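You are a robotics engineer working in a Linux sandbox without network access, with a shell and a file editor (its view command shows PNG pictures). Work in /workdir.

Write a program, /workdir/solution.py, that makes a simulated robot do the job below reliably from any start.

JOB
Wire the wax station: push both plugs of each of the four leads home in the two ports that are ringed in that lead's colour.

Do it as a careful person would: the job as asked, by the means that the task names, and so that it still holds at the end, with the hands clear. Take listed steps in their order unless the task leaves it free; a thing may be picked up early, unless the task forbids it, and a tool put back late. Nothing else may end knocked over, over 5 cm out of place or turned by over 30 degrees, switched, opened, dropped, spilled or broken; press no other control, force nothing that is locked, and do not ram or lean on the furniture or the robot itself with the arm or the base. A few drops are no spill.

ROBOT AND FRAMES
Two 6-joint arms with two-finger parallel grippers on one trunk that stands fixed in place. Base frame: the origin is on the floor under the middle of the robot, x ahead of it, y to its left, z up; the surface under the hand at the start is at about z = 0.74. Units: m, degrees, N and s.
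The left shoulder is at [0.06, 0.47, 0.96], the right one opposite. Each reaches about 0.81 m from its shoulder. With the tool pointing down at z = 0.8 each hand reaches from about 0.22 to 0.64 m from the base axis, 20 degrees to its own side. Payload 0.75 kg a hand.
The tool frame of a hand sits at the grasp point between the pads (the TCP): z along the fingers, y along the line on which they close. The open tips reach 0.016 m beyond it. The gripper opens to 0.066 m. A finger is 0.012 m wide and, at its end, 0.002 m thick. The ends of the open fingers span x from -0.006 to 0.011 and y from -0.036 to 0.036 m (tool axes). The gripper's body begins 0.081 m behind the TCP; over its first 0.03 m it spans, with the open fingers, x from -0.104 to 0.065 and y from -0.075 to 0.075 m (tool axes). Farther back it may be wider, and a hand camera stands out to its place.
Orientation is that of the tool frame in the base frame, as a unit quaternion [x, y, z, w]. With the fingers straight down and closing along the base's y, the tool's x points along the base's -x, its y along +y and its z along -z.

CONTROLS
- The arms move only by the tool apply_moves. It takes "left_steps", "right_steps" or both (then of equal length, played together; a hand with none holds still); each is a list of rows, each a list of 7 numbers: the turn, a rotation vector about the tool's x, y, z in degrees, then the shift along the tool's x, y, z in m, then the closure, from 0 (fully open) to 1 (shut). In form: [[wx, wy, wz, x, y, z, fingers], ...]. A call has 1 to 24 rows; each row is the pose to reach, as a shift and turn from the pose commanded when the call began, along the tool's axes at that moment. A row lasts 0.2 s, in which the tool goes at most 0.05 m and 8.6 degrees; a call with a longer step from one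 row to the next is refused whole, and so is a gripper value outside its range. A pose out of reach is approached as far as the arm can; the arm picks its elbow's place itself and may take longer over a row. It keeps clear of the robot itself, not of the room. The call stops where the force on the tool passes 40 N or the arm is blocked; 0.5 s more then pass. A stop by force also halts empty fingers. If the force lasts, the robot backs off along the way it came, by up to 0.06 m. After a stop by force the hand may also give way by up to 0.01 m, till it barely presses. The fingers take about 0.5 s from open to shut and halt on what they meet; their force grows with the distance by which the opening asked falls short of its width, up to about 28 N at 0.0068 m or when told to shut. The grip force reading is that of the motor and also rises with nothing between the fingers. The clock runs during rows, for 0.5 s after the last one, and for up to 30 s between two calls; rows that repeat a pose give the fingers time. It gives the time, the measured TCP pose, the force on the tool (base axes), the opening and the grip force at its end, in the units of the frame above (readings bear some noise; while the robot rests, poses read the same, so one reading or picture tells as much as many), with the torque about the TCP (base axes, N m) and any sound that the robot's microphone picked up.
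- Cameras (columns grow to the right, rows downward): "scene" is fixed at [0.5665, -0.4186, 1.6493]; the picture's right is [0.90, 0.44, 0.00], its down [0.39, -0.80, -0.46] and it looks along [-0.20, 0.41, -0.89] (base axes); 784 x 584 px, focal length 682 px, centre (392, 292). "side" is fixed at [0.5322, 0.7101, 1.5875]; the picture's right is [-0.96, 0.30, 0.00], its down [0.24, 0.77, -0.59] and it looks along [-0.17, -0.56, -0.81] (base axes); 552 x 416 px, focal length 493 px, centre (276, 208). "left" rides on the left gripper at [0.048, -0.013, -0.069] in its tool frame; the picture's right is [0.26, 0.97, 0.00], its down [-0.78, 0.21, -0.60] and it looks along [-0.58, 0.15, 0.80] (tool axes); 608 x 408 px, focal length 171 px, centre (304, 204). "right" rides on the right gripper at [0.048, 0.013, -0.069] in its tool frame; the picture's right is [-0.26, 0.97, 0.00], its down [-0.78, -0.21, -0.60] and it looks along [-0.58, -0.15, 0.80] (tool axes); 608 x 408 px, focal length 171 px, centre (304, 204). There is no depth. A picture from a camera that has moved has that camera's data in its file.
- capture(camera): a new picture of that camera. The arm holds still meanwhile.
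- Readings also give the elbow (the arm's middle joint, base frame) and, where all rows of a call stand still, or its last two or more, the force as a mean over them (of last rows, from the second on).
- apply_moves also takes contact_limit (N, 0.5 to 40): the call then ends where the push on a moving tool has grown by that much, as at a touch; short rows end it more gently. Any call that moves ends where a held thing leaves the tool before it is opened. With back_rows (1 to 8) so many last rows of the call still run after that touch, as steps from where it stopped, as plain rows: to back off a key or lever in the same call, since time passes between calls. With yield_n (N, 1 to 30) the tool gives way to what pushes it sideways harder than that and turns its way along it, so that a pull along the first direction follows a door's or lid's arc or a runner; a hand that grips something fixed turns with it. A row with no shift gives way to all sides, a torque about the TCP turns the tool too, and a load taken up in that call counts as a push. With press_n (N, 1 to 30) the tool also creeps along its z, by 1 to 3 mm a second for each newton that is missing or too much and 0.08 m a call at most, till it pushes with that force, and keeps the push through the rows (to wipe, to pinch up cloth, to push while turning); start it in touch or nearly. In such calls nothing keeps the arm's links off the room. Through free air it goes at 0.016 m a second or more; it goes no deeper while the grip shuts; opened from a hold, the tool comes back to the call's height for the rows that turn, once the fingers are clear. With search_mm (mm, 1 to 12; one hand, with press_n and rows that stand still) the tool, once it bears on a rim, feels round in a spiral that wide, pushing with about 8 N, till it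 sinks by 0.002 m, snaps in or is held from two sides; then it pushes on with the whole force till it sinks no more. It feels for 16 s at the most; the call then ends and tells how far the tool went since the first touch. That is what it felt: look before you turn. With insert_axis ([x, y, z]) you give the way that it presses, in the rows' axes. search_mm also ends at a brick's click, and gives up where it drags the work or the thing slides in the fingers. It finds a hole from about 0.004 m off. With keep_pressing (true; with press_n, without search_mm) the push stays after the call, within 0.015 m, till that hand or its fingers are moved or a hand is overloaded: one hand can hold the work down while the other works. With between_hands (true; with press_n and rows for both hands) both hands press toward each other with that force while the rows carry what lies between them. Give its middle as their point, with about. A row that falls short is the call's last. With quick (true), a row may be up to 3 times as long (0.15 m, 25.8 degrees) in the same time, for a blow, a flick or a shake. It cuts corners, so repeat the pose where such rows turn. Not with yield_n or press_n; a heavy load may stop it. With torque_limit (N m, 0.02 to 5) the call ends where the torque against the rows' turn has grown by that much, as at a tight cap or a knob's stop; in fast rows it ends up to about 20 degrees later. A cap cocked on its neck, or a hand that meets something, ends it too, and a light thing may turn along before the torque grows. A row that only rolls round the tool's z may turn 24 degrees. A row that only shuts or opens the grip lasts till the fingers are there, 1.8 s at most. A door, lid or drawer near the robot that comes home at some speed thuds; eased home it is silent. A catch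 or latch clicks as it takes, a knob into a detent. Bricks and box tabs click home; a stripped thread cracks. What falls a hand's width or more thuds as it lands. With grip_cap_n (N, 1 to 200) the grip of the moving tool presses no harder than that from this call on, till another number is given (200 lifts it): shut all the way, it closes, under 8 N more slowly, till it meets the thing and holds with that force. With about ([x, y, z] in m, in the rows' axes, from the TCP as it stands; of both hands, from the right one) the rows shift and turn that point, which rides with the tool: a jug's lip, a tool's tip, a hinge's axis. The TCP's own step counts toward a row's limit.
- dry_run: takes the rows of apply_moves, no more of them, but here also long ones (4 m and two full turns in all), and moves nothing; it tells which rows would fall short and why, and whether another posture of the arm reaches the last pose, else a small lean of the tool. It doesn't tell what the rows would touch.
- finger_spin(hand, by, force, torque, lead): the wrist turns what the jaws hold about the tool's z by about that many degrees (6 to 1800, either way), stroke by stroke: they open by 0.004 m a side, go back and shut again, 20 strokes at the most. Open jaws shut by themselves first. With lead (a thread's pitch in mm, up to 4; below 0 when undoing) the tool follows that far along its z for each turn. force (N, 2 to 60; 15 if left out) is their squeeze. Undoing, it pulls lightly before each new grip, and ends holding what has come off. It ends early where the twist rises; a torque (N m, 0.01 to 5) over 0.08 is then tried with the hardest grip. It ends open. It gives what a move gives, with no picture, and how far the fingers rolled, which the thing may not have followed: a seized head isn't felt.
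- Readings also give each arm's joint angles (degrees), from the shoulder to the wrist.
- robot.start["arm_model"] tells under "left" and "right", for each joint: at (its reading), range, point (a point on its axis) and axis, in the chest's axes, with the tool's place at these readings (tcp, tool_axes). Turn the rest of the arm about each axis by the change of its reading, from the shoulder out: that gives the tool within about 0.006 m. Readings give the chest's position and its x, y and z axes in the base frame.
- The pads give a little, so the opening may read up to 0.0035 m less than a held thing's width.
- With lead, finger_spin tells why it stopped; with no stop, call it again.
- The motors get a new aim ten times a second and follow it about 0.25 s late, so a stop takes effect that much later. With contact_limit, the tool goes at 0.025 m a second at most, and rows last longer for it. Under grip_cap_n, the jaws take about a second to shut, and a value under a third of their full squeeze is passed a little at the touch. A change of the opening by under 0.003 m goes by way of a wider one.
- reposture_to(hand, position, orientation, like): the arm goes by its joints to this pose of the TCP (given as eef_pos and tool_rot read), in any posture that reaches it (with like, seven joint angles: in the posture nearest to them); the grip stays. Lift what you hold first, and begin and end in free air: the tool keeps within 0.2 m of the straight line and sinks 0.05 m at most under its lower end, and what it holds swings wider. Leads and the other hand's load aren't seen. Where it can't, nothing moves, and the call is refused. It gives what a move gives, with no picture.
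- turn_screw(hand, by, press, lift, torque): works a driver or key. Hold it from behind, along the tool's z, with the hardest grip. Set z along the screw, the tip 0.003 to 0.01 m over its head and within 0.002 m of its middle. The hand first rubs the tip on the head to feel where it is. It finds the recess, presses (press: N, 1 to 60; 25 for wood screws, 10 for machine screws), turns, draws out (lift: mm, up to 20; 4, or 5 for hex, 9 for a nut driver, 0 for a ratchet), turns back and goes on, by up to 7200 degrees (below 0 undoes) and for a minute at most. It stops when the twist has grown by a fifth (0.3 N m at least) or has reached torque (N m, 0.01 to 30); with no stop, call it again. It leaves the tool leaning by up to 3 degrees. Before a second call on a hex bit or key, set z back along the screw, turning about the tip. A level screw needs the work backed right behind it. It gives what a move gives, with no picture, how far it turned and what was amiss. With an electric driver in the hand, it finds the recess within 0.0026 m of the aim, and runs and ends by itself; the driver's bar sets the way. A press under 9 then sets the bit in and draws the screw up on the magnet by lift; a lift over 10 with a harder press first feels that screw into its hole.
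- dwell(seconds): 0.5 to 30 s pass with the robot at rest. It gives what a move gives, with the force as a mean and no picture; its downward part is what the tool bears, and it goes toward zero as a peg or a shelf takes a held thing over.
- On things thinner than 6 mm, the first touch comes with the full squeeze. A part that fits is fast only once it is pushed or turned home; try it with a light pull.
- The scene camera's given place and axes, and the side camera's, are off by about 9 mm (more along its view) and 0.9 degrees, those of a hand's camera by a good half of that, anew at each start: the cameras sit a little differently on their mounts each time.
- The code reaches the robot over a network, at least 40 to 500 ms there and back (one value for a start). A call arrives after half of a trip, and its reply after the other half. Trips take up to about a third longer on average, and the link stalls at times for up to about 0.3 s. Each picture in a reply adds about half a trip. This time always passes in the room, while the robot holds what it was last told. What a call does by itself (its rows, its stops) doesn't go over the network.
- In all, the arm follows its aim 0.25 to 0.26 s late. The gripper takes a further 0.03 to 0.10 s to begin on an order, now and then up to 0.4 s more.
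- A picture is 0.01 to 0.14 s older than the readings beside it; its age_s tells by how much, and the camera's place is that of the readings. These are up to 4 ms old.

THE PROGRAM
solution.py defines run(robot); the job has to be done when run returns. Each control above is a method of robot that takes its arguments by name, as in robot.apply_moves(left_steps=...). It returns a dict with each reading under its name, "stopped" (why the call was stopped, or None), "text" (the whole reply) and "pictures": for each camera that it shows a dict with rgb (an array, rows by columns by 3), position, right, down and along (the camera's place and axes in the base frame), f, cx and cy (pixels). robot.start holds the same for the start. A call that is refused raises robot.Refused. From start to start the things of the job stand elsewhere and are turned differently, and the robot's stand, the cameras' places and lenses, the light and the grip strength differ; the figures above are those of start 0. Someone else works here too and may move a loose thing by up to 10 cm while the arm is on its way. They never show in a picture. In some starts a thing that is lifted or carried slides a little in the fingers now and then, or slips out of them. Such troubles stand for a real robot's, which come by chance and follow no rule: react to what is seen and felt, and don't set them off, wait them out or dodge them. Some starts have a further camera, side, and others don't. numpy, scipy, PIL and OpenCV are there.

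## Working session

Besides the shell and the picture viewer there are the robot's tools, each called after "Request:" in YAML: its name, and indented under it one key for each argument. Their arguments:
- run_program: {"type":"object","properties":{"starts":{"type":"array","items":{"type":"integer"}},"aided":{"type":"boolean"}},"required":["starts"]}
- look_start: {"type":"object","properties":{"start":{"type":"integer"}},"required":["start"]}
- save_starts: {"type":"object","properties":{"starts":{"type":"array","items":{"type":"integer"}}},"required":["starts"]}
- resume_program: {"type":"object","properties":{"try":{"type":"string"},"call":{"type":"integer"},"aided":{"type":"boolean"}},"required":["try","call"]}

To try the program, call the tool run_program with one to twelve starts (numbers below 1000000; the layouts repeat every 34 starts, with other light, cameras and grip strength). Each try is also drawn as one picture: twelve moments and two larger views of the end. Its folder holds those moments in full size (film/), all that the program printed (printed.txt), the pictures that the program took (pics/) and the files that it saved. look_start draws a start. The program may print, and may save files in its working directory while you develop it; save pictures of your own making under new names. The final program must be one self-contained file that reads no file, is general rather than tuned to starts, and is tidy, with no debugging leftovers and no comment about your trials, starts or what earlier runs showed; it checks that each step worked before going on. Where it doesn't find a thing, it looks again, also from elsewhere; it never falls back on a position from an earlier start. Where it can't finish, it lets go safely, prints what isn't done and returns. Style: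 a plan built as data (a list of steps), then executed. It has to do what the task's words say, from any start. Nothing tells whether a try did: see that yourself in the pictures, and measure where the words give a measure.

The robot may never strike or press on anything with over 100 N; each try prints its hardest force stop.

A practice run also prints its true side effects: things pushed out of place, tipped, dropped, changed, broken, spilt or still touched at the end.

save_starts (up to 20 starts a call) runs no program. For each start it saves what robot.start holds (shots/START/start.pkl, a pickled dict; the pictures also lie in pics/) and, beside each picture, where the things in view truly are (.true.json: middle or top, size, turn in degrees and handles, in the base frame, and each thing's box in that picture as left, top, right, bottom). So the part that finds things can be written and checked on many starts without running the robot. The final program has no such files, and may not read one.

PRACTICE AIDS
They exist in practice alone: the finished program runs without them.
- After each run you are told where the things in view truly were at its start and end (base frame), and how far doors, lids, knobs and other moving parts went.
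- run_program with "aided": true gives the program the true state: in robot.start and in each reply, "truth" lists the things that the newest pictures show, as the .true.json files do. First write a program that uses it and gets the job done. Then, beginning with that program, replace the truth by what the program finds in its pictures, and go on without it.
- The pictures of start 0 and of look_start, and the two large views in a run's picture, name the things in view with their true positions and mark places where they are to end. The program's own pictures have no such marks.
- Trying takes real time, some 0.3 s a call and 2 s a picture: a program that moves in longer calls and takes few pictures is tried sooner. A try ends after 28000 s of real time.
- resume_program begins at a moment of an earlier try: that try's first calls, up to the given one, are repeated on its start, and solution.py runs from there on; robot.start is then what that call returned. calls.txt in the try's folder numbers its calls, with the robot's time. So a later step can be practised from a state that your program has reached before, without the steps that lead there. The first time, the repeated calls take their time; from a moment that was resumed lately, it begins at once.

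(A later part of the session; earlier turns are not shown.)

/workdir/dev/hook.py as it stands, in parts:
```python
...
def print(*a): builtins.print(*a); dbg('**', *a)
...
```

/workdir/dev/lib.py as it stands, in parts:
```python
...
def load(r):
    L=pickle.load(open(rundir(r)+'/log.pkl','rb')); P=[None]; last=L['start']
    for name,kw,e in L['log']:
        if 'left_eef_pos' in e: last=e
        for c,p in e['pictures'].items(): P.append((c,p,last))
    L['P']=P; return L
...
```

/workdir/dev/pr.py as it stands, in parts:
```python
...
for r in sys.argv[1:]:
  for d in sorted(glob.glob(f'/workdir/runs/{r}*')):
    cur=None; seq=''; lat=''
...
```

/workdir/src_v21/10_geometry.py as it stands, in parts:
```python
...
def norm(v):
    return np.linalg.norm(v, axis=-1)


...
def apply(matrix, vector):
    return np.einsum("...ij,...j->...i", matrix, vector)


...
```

View /workdir/dev/a.png

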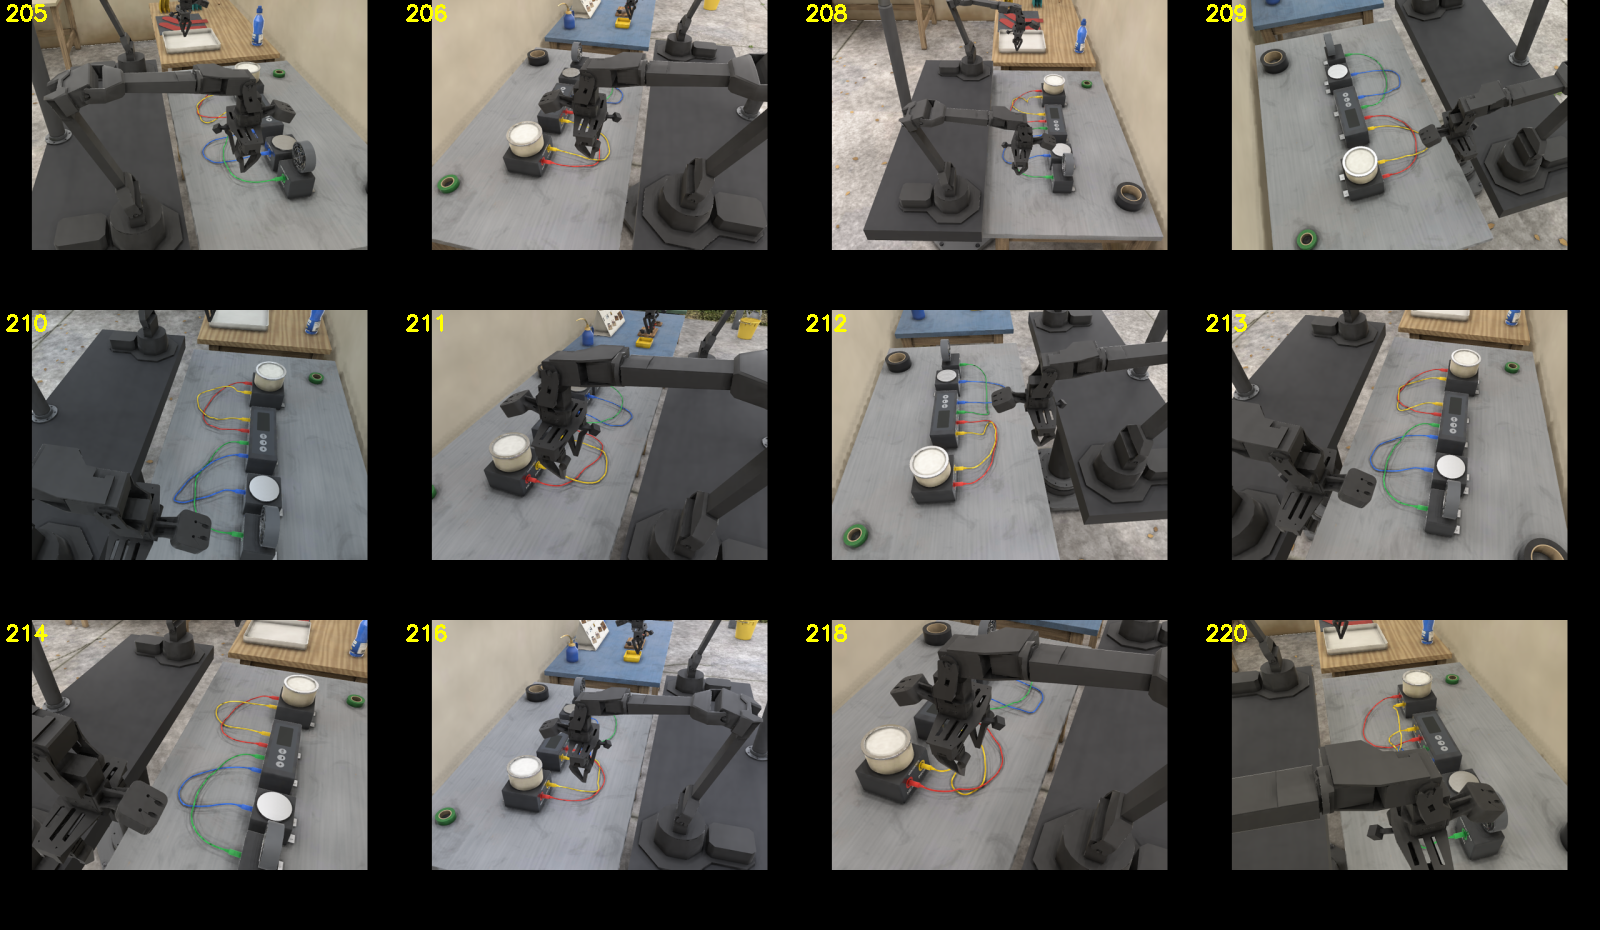

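```bash
cd /workdir && cat > dev/last8.py <<'E'
"""last8.py scale crop runs...: last eight hand pictures of each try, one row per try"""
import sys,glob,cv2,numpy as np
sc=float(sys.argv[1]); x0,y0,x1,y1=map(int,sys.argv[2].split(',')); rows=[]
for r in sys.argv[3:]:
  for d in sorted(glob.glob(f'/workdir/runs/{r}*')):
    fs=sorted(glob.glob(d+'/pics/*.png'),key=lambda s:int(s.split('/')[-1].split('_')[0]))[-8:]; ims=[]
    for f in fs:
        im=cv2.imread(f)[::-1,::-1][y0:y1,x0:x1]; im=cv2.resize(im,None,fx=sc,fy=sc,interpolation=cv2.INTER_CUBIC); ims.append(im)
    row=np.hstack(ims); cv2.putText(row,d.split('start')[-1],(5,20),0,0.7,(0,255,255),2); rows.append(row)
cv2.imwrite('/workdir/dev/a.png',np.vstack(rows))
E
python3 dev/last8.py 1.7 250,195,365,315 021_start205 021_start216 021_start220 021_start208 021_start218 021_start210
```

```text
(no output)
```

View /workdir/dev/a.png

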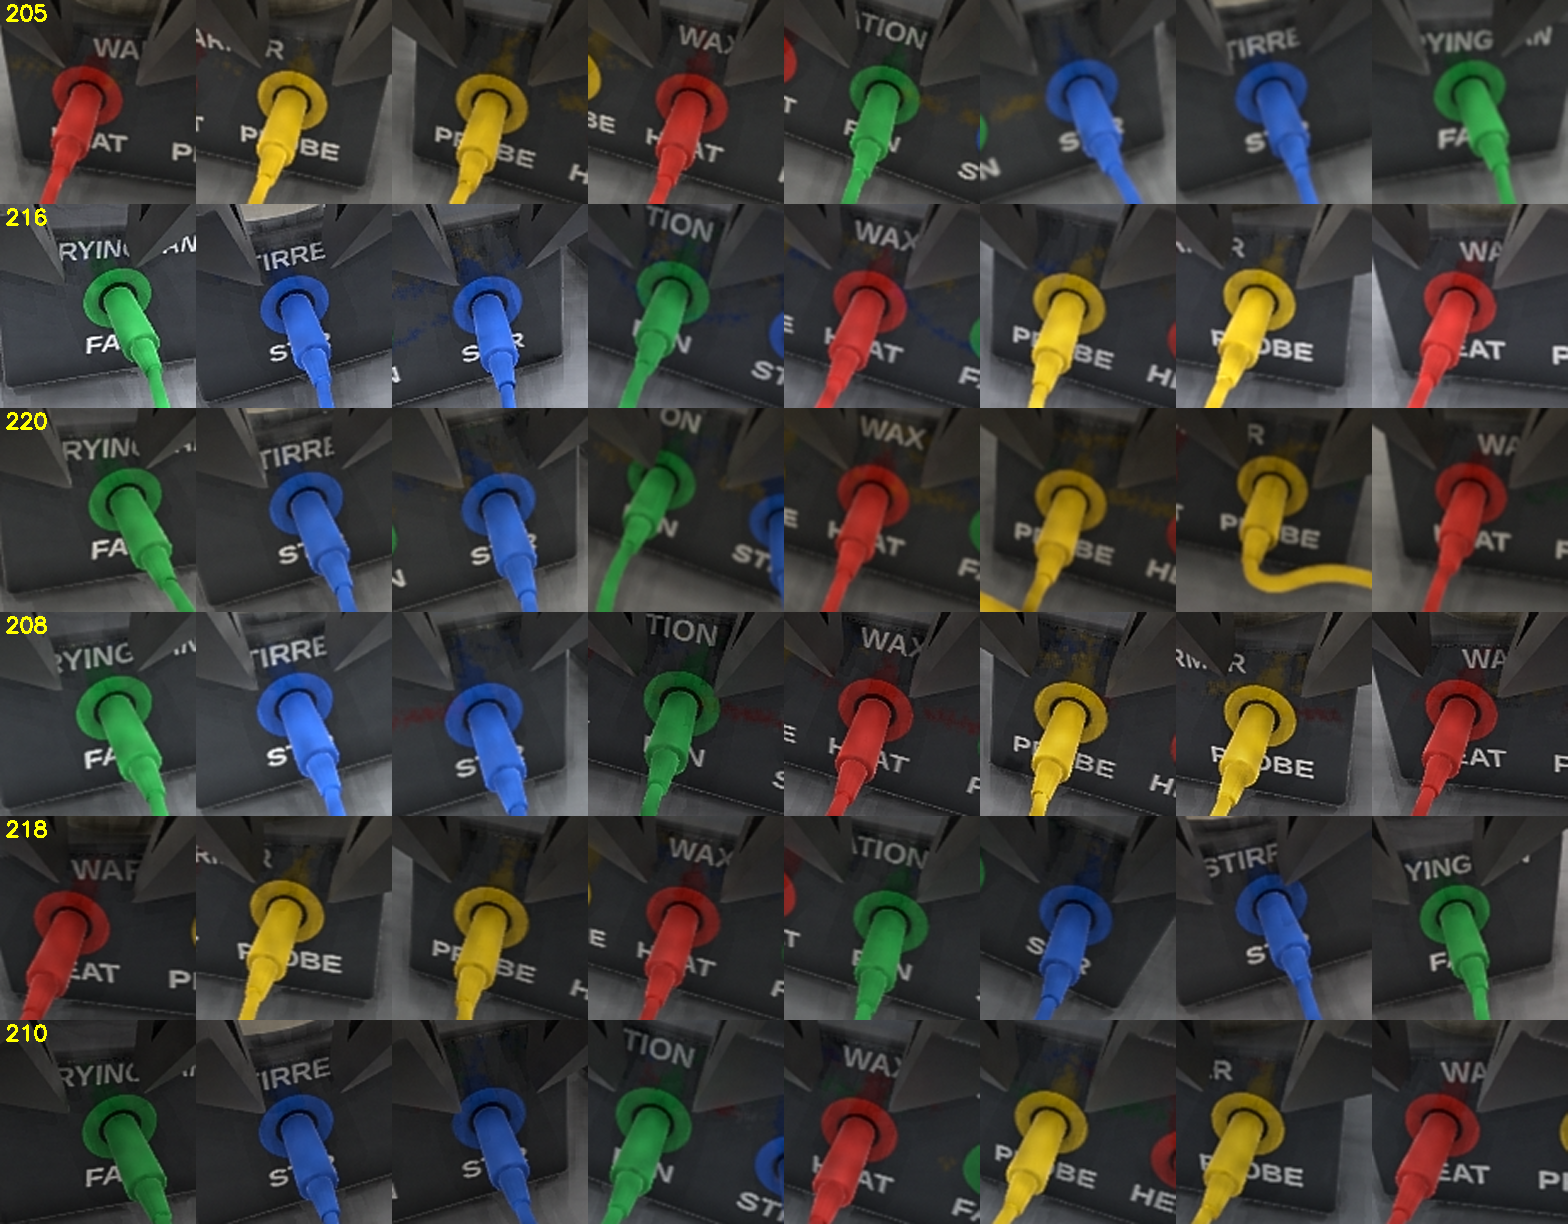

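```bash
cd /workdir && cat > dev/seq.py <<'E'
"""seq.py run scale ncol from to: pictures by index"""
import sys,glob,cv2,numpy as np
d='/workdir/runs/'+sys.argv[1]; sc=float(sys.argv[2]); nc=int(sys.argv[3]); a,b=int(sys.argv[4]),int(sys.argv[5])
fs=sorted(glob.glob(d+'/pics/*.png'),key=lambda s:int(s.split('/')[-1].split('_')[0])); ims=[]
print(len(fs))
for k,f in list(enumerate(fs))[a:b]:
    im=cv2.resize(cv2.imread(f)[::-1,::-1],(608,408)); im=cv2.resize(im,None,fx=sc,fy=sc,interpolation=cv2.INTER_AREA)
    im=np.uint8(255*(im/255.)**0.75)
    cv2.putText(im,f"{k} {f.split('/')[-1][:-4]}",(5,16),0,0.5,(0,255,255),2); ims.append(im)
while len(ims)%nc: ims.append(0*ims[0])
cv2.imwrite('/workdir/dev/a.png',np.vstack([np.hstack(ims[i:i+nc]) for i in range(0,len(ims),nc)]))
E
python3 dev/seq.py 021_start220 0.62 4 70 94; head -5 runs/021_start220/calls.txt; grep -n -i "pop\|snap\|thud\|heard" runs/021_start220/calls.txt | head
```

```text
134
1 3.5 s apply_moves
2 6.6 s apply_moves
3 7.0 s capture
4 10.1 s apply_moves
5 10.4 s capture
```

View /workdir/dev/a.png

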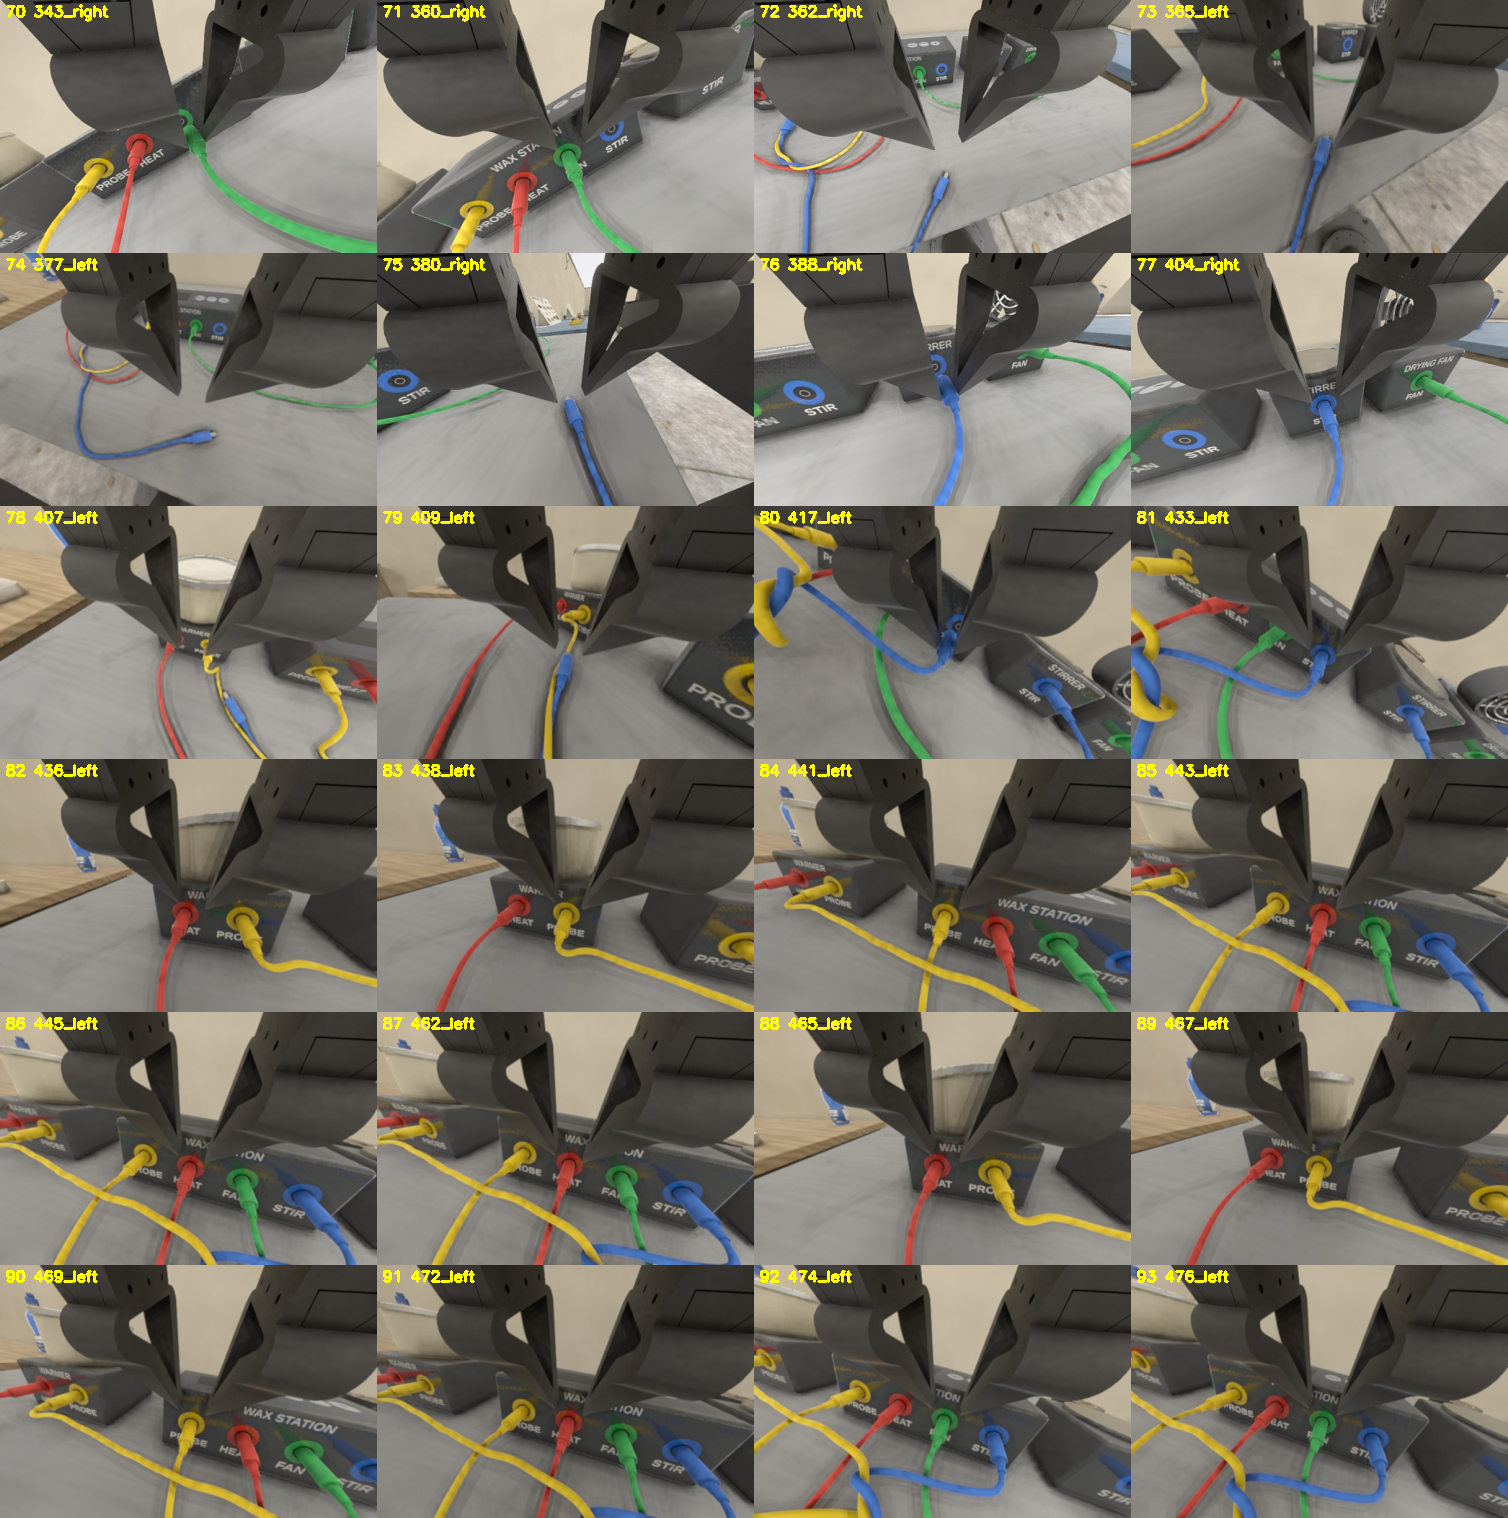

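```bash
cd /workdir && python3 dev/seq.py 021_start220 0.62 4 94 118
```

```text
134
```

View /workdir/dev/a.png

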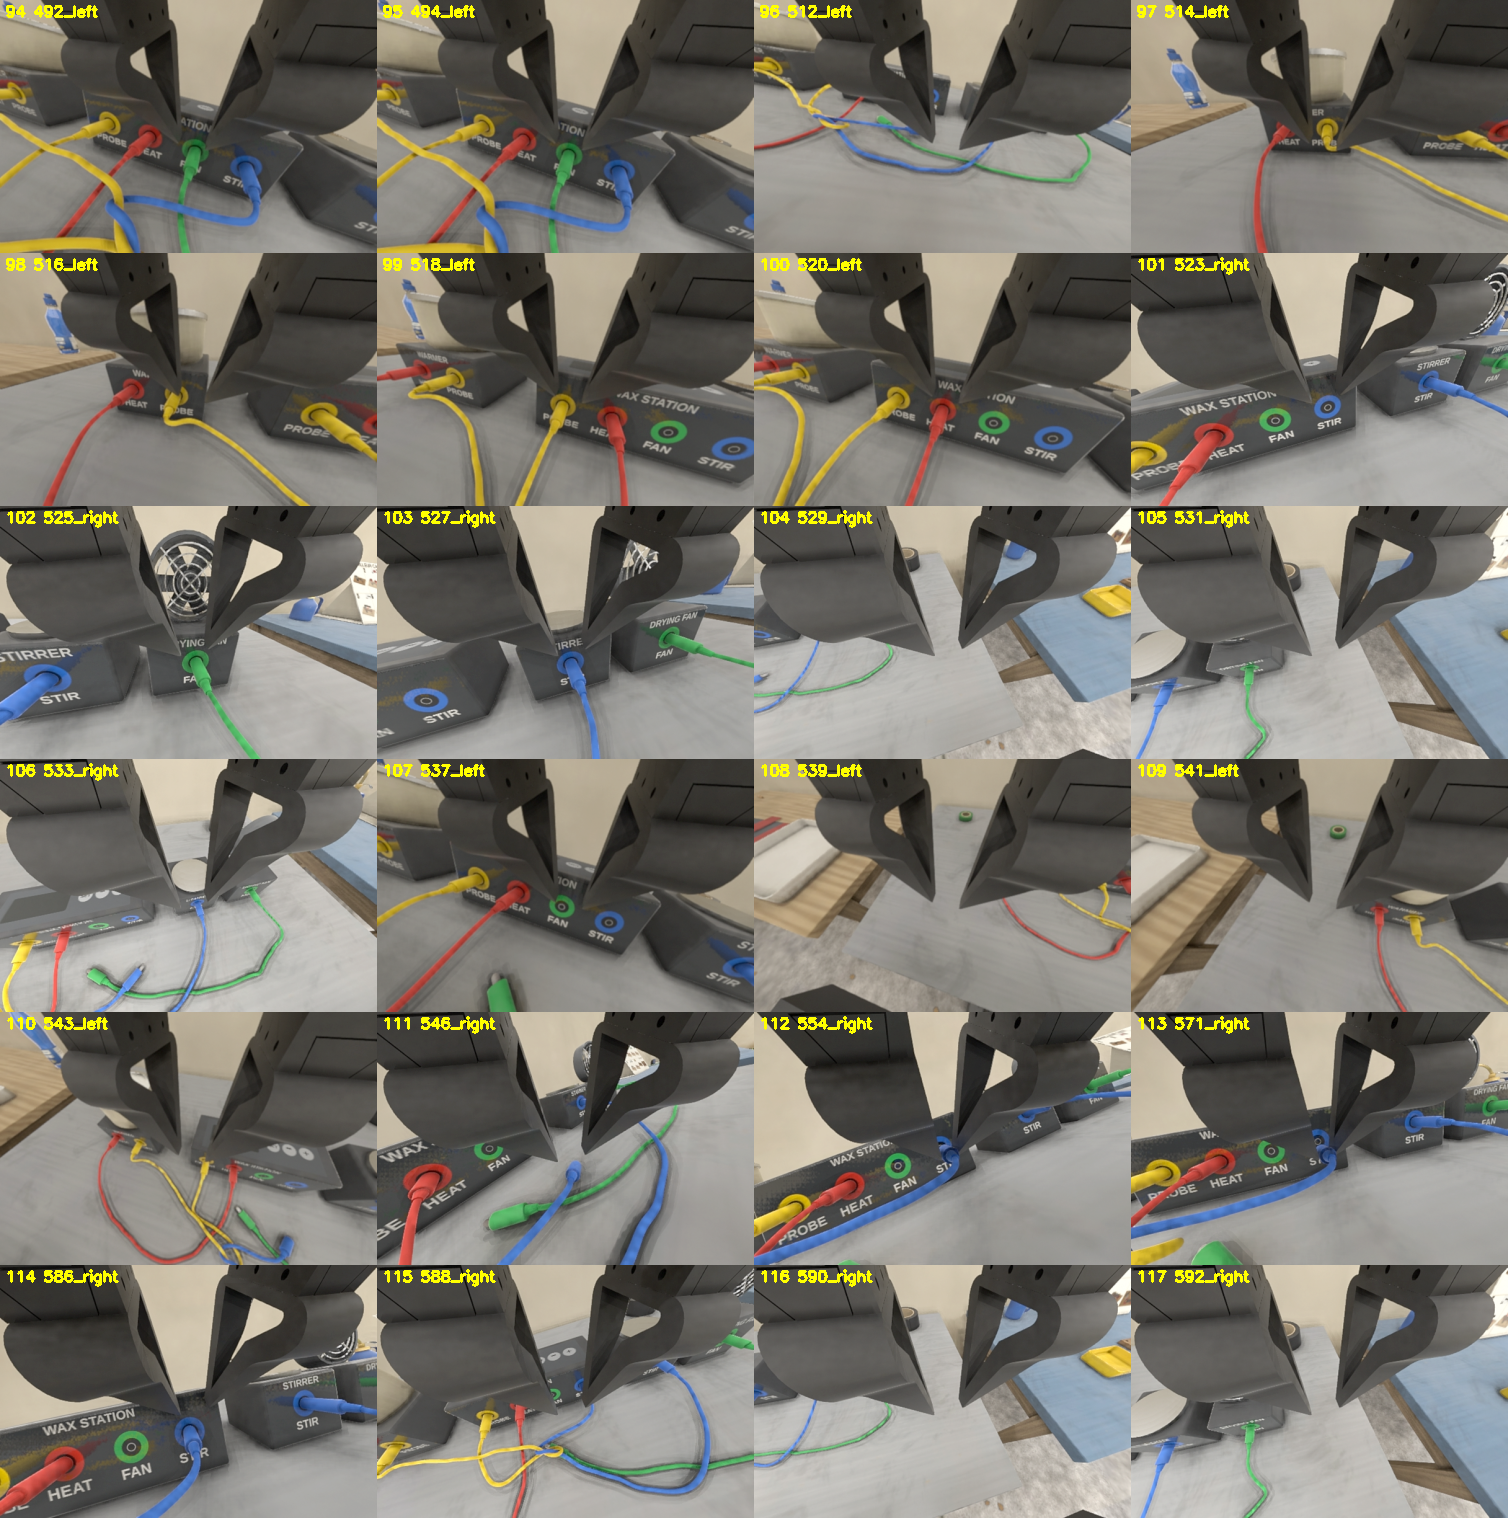

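```bash
cd /workdir && python3 - <<'E'
import json,glob
d='runs/021_start220'
for n in ('476_left','492_left','494_left','512_left','514_left'):
    j=json.load(open(f'{d}/pics/{n}.json')); print(n,{k:j[k] for k in j if k in('position','along','t','age_s')})
E
grep -n capture runs/021_start220/calls.txt | sed -n 88,96p; awk '$1>=436 && $1<=480' runs/021_start220/calls.txt | tr '\n' ';'; cat dev/hook.py | head -120
```

```text
476_left {'position': [0.418, 0.0187, 0.8644], 'along': [0.9096, 0.1018, -0.4029], 'age_s': 0.026}
492_left {'position': [0.4145, 0.0194, 0.8584], 'along': [0.9057, 0.1126, -0.4087], 'age_s': 0.034}
494_left {'position': [0.4167, 0.0177, 0.8632], 'along': [0.9045, 0.1088, -0.4125], 'age_s': 0.032}
512_left {'position': [0.2745, -0.0532, 0.8525], 'along': [0.8625, -0.0847, -0.499], 'age_s': 0.038}
514_left {'position': [0.3792, 0.2816, 0.8524], 'along': [0.901, 0.092, -0.424], 'age_s': 0.033}
424:424 1037.9 s capture
426:426 1041.4 s capture
428:428 1044.5 s capture
444:444 1071.5 s capture
446:446 1074.7 s capture
463:463 1104.1 s capture
465:465 1108.7 s capture
467:467 1111.5 s capture
469:469 1115.4 s capture
436 1058.5 s apply_moves;437 1060.2 s apply_moves;438 1061.8 s apply_moves;439 1063.9 s apply_moves;440 1065.9 s apply_moves;441 1067.3 s apply_moves;442 1069.0 s apply_moves;443 1071.1 s apply_moves;444 1071.5 s capture;445 1074.2 s apply_moves;446 1074.7 s capture;447 1077.7 s apply_moves;448 1080.3 s apply_moves;449 1082.0 s apply_moves;450 1083.7 s apply_moves;451 1085.2 s apply_moves;452 1086.7 s apply_moves;453 1088.2 s apply_moves;454 1089.8 s apply_moves;455 1091.3 s apply_moves;456 1092.8 s apply_moves;457 1094.8 s apply_moves;458 1096.4 s apply_moves;459 1097.9 s apply_moves;460 1099.6 s apply_moves;461 1101.3 s apply_moves;462 1103.6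 s apply_moves;463 1104.1 s capture;464 1108.3 s apply_moves;465 1108.7 s capture;466 1111.2 s apply_moves;467 1111.5 s capture;468 1115.0 s apply_moves;469 1115.4 s capture;470 1118.5 s apply_moves;471 1118.9 s capture;472 1123.4 s apply_moves;473 1127.5 s apply_moves;474 1127.9 s capture;475 1131.8 s apply_moves;476 1132.3 s capture;477 1135.8 s apply_moves;478 1136.2 s capture;479 1140.1 s apply_moves;480 1140.6 s capture;

# ================================================================ development only
import builtins, pickle, time, traceback, io, zlib, glob
np.set_printoptions(precision=1, suppress=True, linewidth=200)
DEV = dict(log=[], pics=0, t=0.0, snaps={}, fits=[], views={})
RESUME = None
def dbg(*a):
    with open('dbg.txt', 'a') as f: builtins.print(f"[{len(DEV['log'])} t={DEV['t']:.0f} p={DEV['pics']}]", *a, file=f)
def print(*a): builtins.print(*a); dbg('**', *a)
class Recorder:
    def __init__(s, robot): s._r = robot; s.start = robot.start; s.Refused = robot.Refused; DEV['robot'] = s
    def __getattr__(s, name):
        def call(**kw):
            r = getattr(s._r, name)(**kw); e = dict(r); e['pictures'] = {}
            for c, p in r['pictures'].items():
                DEV['pics'] += 1; e['pictures'][c] = dict(p, rgb=cv2.imencode('.png', p['rgb'], [cv2.IMWRITE_PNG_COMPRESSION, 1])[1])
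            DEV['t'] = r.get('t', DEV['t']); DEV['log'].append((name, kw, e))
            if name == 'apply_moves': DEV['last'] = r
            if r['stopped']: dbg('STOP', r['stopped'][:70])
            if r.get('heard'): dbg('HEARD', r['heard'])
            x = [l for l in r['text'].split('\n') if l and not l.startswith(('left', 'right', 'chest', 't:', 'heard', 'stop'))]
            if x and name == 'apply_moves': dbg('TEXT', x)
            return r
        return call
class _P(pickle.Pickler):
    def persistent_id(s, o):
        if isinstance(o, type) and o in (Job, Arm, Row, Table, Plug, Port, Sighting, Grip, Move, View): return ('cls', o.__name__)
        if isinstance(o, Recorder): return ('robot', 0)
        if isinstance(o, Grip) and o in GRIPS: return ('grip', GRIPS.index(o))
class _U(pickle.Unpickler):
    def persistent_load(s, p): return globals()[p[1]] if p[0] == 'cls' else DEV.get('robot') if p[0] == 'robot' else GRIPS[p[1] % len(GRIPS)]
def thaw(b): return _U(io.BytesIO(zlib.decompress(b))).load()
def wrap(owner, name, after=None, before=None):
    f = globals()[name] if owner is None else getattr(owner, name)
    def g(*a, **k):
        if before: before(*a, **k)
        r = f(*a, **k)
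        if after: after(r, *a, **k)
        return r
    g.__name__ = name
    globals().__setitem__(name, g) if owner is None else setattr(owner, name, g)
mm = lambda v: np.asarray(v) * 1000
def desc(p): return f"{p.colour[0]}{np.round(mm(p.centre)).astype(int).tolist()}{heading(p.axes[:, 0]) / DEG:.0f}{'' if p.fresh else '?'}"
def _snap(job):
    if RESUME and not DEV.get('resumed'):
        DEV['resumed'] = True; old = thaw(pickle.load(open(glob.glob(f'/workdir/runs/{RESUME[0]}*')[0] + '/log.pkl', 'rb'))['snaps'][RESUME[1]]); job.__dict__.update(old.__dict__)
    v, job.views = job.views, []; b = io.BytesIO(); _P(b).dump(job); job.views = v; DEV['snaps'][len(DEV['log'])] = zlib.compress(b.getvalue(), 1); DEV['job'] = job
wrap(Job, 'next_plan', lambda r, job: dbg('PLAN', *dict.fromkeys(s[0].__name__ for s in r), '|', *map(desc, job.table.plugs)), _snap)
wrap(Job, 'begin', None, lambda job, m: dbg(f"MOVE cost {m.cost:.2f}", desc(m.plug), f"port y {m.port.position[1]:.3f} hold", mm(m.grip.hold.centre), f"tilt {np.arcsin(m.grip.hold.axes[2, 0]) / DEG:.0f} roll {m.grip.roll / DEG:.0f} gap {m.grip.gap} seat", m.roll if m.roll is None else round(m.roll / DEG), 'tail', m.tail and desc(m.tail.plug) + '!' * int(m.tail.stuck), 'crowd %.2f' % job.table.crowding(m.plug, m.grip.footprint, 0.0095)))
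def _cal(r, job):
    for p in job.row.ports: dbg(p.colour, mm(p.position), '%.1f' % (heading(p.axis) / DEG), len(p.sightings))
    for a in job.arms.values(): dbg(a.errors[:6] / DEG, mm(a.errors[6:9]), a.errors[9:] / DEG)
wrap(Job, 'calibrate', _cal)
wrap(Arm, 'look', lambda v, arm: DEV['views'].__setitem__(DEV['pics'], (arm.side, arm.errors.copy())))
def _fit(r, view, guess, spread, clear, starts=(0,), **k):
    DEV['fits'].append(dict(pic=DEV['pics'], colour=guess.colour, guess=(guess.centre, guess.axes), fit=(r[0].centre, r[0].axes), share=r[1], multi=len(starts) > 1))
    if len(starts) > 1: d = r[0].seen_from(guess.centre, guess.axes); dbg('  fit', mm(d.centre), f"pitch {np.arcsin(d.axes[2, 0]) / DEG:.1f} yaw {heading(d.axes[:, 0]) / DEG:.1f} share {r[1]:.2f}")
wrap(None, 'fit_plug', _fit)
wrap(None, 'ring_offset', lambda r, *a: dbg('  ring', mm(r)))
wrap(Arm, 'settle', lambda r, arm, p, R, *a, **k: dbg('  settled', mm(arm.pose()[0] - p), 'sag', arm.sag / DEG, 'q', np.round(arm.joints / DEG)))
def _adv(r, arm, p, R, on, force=0, **k):
    port = min(DEV['job'].row.ports, key=lambda q: norm(q.position - p)); F = DEV['last'][arm.name + '_force']
    if arm.hold is not None and abs(on[2]) < 0.1: h = arm.hold.moved(*arm.pose()); dbg('  feed', force * np.sign(on[0]), mm(h.centre + PLUG_HALF * h.axes[:, 0] - port.position), 'F', F)
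    else: dbg('  down', mm(arm.pose()[0] - p), 'F', F)
wrap(Arm, 'advance', _adv)
wrap(Arm, 'grip', lambda r, arm, gap: dbg('  gap %.1f' % mm(arm.gap)) if gap == 0 else 0)
wrap(Job, 'go', lambda r, job, arm, p, R, **k: dbg('  went', arm.name, np.round(mm(p)), 'off', mm(arm.pose()[0] - p)))
wrap(Job, 'tow', lambda r, job, m: dbg('towed to', np.round(mm(m.arm.pose()[0])), 'tail', desc(m.tail.plug)))
_run = run
def run(robot):
    t0 = time.time()
    try: _run(Recorder(robot))
    except BaseException: dbg(traceback.format_exc()); raise
    finally:
        dbg('END real %.0f cpu %.0f' % (time.time() - t0, time.process_time()))
        pickle.dump(dict(start={k: v for k, v in robot.start.items()}, **{k: DEV[k] for k in ('log', 'snaps', 'fits', 'views')}), open('log.pkl', 'wb'))
```

```bash
cd /workdir && cat runs/01[5-8]*/dbg.txt runs/020*/dbg.txt | grep "TEXT" | sed 's/^\[[^]]*\] //' | sed 's/[0-9.]\+/N/g' | sort | uniq -c | sort -rn | cut -c1-400 | head -20; echo; python3 - <<'E'
import pickle,glob,collections,re
c=collections.Counter()
for d in sorted(glob.glob('/workdir/runs/01[5-8]*')+glob.glob('/workdir/runs/020*')):
    try: L=pickle.load(open(d+'/log.pkl','rb'))
    except Exception as e: continue
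    for name,kw,e in L['log']:
        if e['stopped']: c['S '+re.sub(r'[0-9.]+','N',e['stopped'])]+=1
        for k in e:
            if not k.startswith(('left','right','chest')): c['K '+k]+=1
for k,v in c.most_common(): print(v,k)
E
```

```text
18239 K stopped
18239 K text
18239 K pictures
14624 K t
4471 K stops so far
3615 K taken
449 K heard
63 S stopped in row N (right hand): the arm was blocked; the commanded pose is now the measured one
57 S stopped in row N (left hand): the arm was blocked; the commanded pose is now the measured one
35 K stopped in row 5 (right hand)
34 K stopped in row 3 (left hand)
30 K stopped in row 5 (left hand)
27 K stopped in row 3 (right hand)
5 S stopped in row N (left hand): the arm was blocked (hand on something outside); the commanded pose is now the measured one
4 S stopped in row N (left hand): the force on the tool passed its limit at N N (the readings are from after the stop); the commanded pose is now the measured one
2 S stopped in row N (right hand): the force on the tool passed its limit at N N (the readings are from after the stop); the commanded pose is now the measured one
2 K stopped in row 4 (left hand)
2 K stopped in row 4 (right hand)
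1 K stopped in row 13 (right hand)
1 K stopped in row 1 (left hand)
1 S stopped in row N (left hand): the force on the tool changed by as much as was asked; the commanded pose now lies on the row's line, as far along as the tool got
```

```bash
cd /workdir && cat > dev/cmd.py <<'E'
import pickle,glob,sys,numpy as np
from scipy.spatial.transform import Rotation as R
for r in sys.argv[1:]:
  for d in sorted(glob.glob(f'/workdir/runs/{r}*')):
    try: L=pickle.load(open(d+'/log.pkl','rb'))
    except Exception as e: continue
    cmd={s:(np.array(L['start'][s+'_eef_pos']),R.from_quat(L['start'][s+'_tool_rot'])) for s in('left','right')}
    last={}; big=0
    for i,(name,kw,e) in enumerate(L['log']):
        if name=='apply_moves':
            s='left' if 'left_steps' in kw else 'right'; row=np.array(kw[s+'_steps'][-1]); p,q=cmd[s]
            cmd[s]=(p+q.apply(row[3:6]),q*R.from_rotvec(row[:3],degrees=True)); m=np.array(e[s+'_eef_pos'])
            big=max(big,np.linalg.norm(cmd[s][0]-m))
            if e['stopped']: cmd[s]=(m,R.from_quat(e[s+'_tool_rot']))
            last[s]=np.linalg.norm(cmd[s][0]-m)
        else:
            s=kw['camera']
            if last.get(s,0)>0.03: print(d[-12:],i,s,round(last[s],3))
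    print(d[-12:],'max lead',round(big,3))
E
python3 dev/cmd.py 016 017 018 020 | grep -v "max lead"; python3 dev/cmd.py 020 | grep "max lead"; python3 - <<'E'
import pickle
L=pickle.load(open('/workdir/runs/020_start158/log.pkl','rb'))
for i in range(326,342):
    n,kw,e=L['log'][i]
    if n=='apply_moves': print(i,len(kw['left_steps']),[round(x,3) for x in kw['left_steps'][-1]],e['t'],e['left_eef_pos'],e['left_force'],e['stopped'] and e['stopped'][:70])
print(L['log'][334][2]['text'])
E
```

```text
/016_start13 209 right 0.052
/016_start21 416 left 0.078
/016_start21 418 left 0.083
/016_start21 428 left 0.084
/016_start21 430 left 0.039
/016_start21 432 left 0.057
/016_start21 434 left 0.067
/016_start21 436 left 0.073
/016_start21 446 left 0.077
/016_start21 448 left 0.072
/016_start21 457 left 0.081
/016_start21 459 left 0.074
/016_start21 467 left 0.085
/016_start28 182 left 0.052
/018_start24 369 left 0.031
020_start136 max lead 0.096
020_start139 max lead 0.102
020_start147 max lead 0.112
020_start149 max lead 0.084
020_start151 max lead 0.07
020_start155 max lead 0.077
020_start156 max lead 0.071
020_start158 max lead 0.1
020_start159 max lead 0.078
020_start160 max lead 0.097
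020_start166 max lead 0.096
020_start167 max lead 0.083
326 4 [0.056, -0.077, 0.035, 0.007, -0.0, 0.013, 0.636] 768.5 [0.5388, 0.117, 0.8008] [-1.0, -1.2, 4.4] None
327 3 [0.0, 0.0, 0.0, 0.0, 0.0, 0.0, 1.0] 770.4 [0.5381, 0.1168, 0.7992] [-2.3, -0.1, 4.3] None
328 3 [-1.198, -1.022, -3.035, -0.015, 0.005, -0.003, 1.0] 771.9 [0.5379, 0.1165, 0.8001] [-7.3, 2.8, -0.6] None
329 3 [-0.289, -0.532, -0.634, -0.008, 0.007, 0.001, 1.0] 773.3 [0.538, 0.1162, 0.8003] [-10.1, 2.5, 1.0] None
330 3 [-0.3, -0.533, -0.628, -0.008, 0.007, 0.001, 1.0] 774.9 [0.5382, 0.1161, 0.8006] [-14.1, 1.9, 1.5] None
331 3 [-0.31, -0.536, -0.624, -0.008, 0.007, 0.002, 1.0] 776.3 [0.5384, 0.1159, 0.8009] [-17.2, 0.7, 3.1] None
332 3 [-0.319, -0.538, -0.62, -0.008, 0.007, 0.002, 1.0] 777.8 [0.5384, 0.1158, 0.801] [-25.0, 3.7, 4.1] None
333 3 [-0.328, -0.539, -0.614, -0.008, 0.007, 0.001, 1.0] 779.8 [0.5385, 0.1158, 0.8016] [0.9, -1.5, 3.4] stopped in row 3 (left hand): the force on the tool passed its limit a
334 3 [-2.059, -3.615, -4.399, -0.052, 0.054, 0.015, 1.0] 781.3 [0.5386, 0.1158, 0.8017] [-31.4, 4.5, 6.3] None
335 3 [-0.346, -0.531, -0.608, -0.008, 0.008, 0.002, 1.0] 782.9 [0.5389, 0.1164, 0.8017] [-0.8, -0.6, 2.7] stopped in row 3 (left hand): the arm was blocked (hand on something o
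336 5 [-2.742, -4.558, -5.874, -0.066, 0.07, 0.017, 1.0] 785.0 [0.5405, 0.1157, 0.8033] [0.0, -1.8, 3.5] stopped in row 5 (left hand): the arm was blocked (hand on something o
337 2 [0.0, 0.0, 0.0, 0.0, 0.0, 0.0, 1.0] 786.2 [0.5396, 0.1153, 0.8033] [-0.4, -1.2, 5.1] None
338 3 [0.0, 0.0, 0.0, 0.0, 0.0, 0.0, 0.636] 787.9 [0.5389, 0.1142, 0.803] [0.0, -0.9, -0.1] None
339 6 [0.586, -0.431, -0.938, -0.025, 0.001, -0.035, 0.636] 790.0 [0.5384, 0.1163, 0.832] [0.1, -0.8, -3.6] None
341 5 [-1.106, 0.62, -0.026, 0.01, 0.004, 0.016, 0.636] 793.5 [0.5412, 0.1178, 0.8298] [-3.5, 4.2, 1.0] None
t: 781.3
left_eef_pos: [0.5386, 0.1158, 0.8017]
left_tool_rot: [0.02, 0.962, 0.013, 0.271]
left_force: [-31.4, 4.5, 6.3]
left_torque: [0.34, 0.62, 0.15]
left_finger_gap: 0.0121
left_gripper_force: 33.0
left_joint angles: [43.7, 46.4, 0.0, 74.0, -34.0, 41.5, 63.6]
left_elbow: [0.2474, 0.2914, 1.123]
right_eef_pos: [0.3204, -0.4576, 1.0206]
right_tool_rot: [0.021, 1.0, -0.008, 0.02]
right_force: [0.4, -0.4, 0.1]
right_torque: [0.0, 0.02, -0.04]
right_finger_gap: 0.0235
right_gripper_force: 0.1
right_joint angles: [3.6, -19.4, 0.0, 117.6, -1.1, 79.7, 6.1]
right_elbow: [0.0165, -0.4727, 1.2645]
left joints allow a turn about the tool's z of: [240.0, -110.0]
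chest position: [-0.0008, 0.0, 0.96]
chest axes: [[1.0, 0.0, 0.0007], [0.0, 1.0, 0.0], [-0.0007, 0.0, 1.0]]
stops so far: 3, the hardest at 40 N
```

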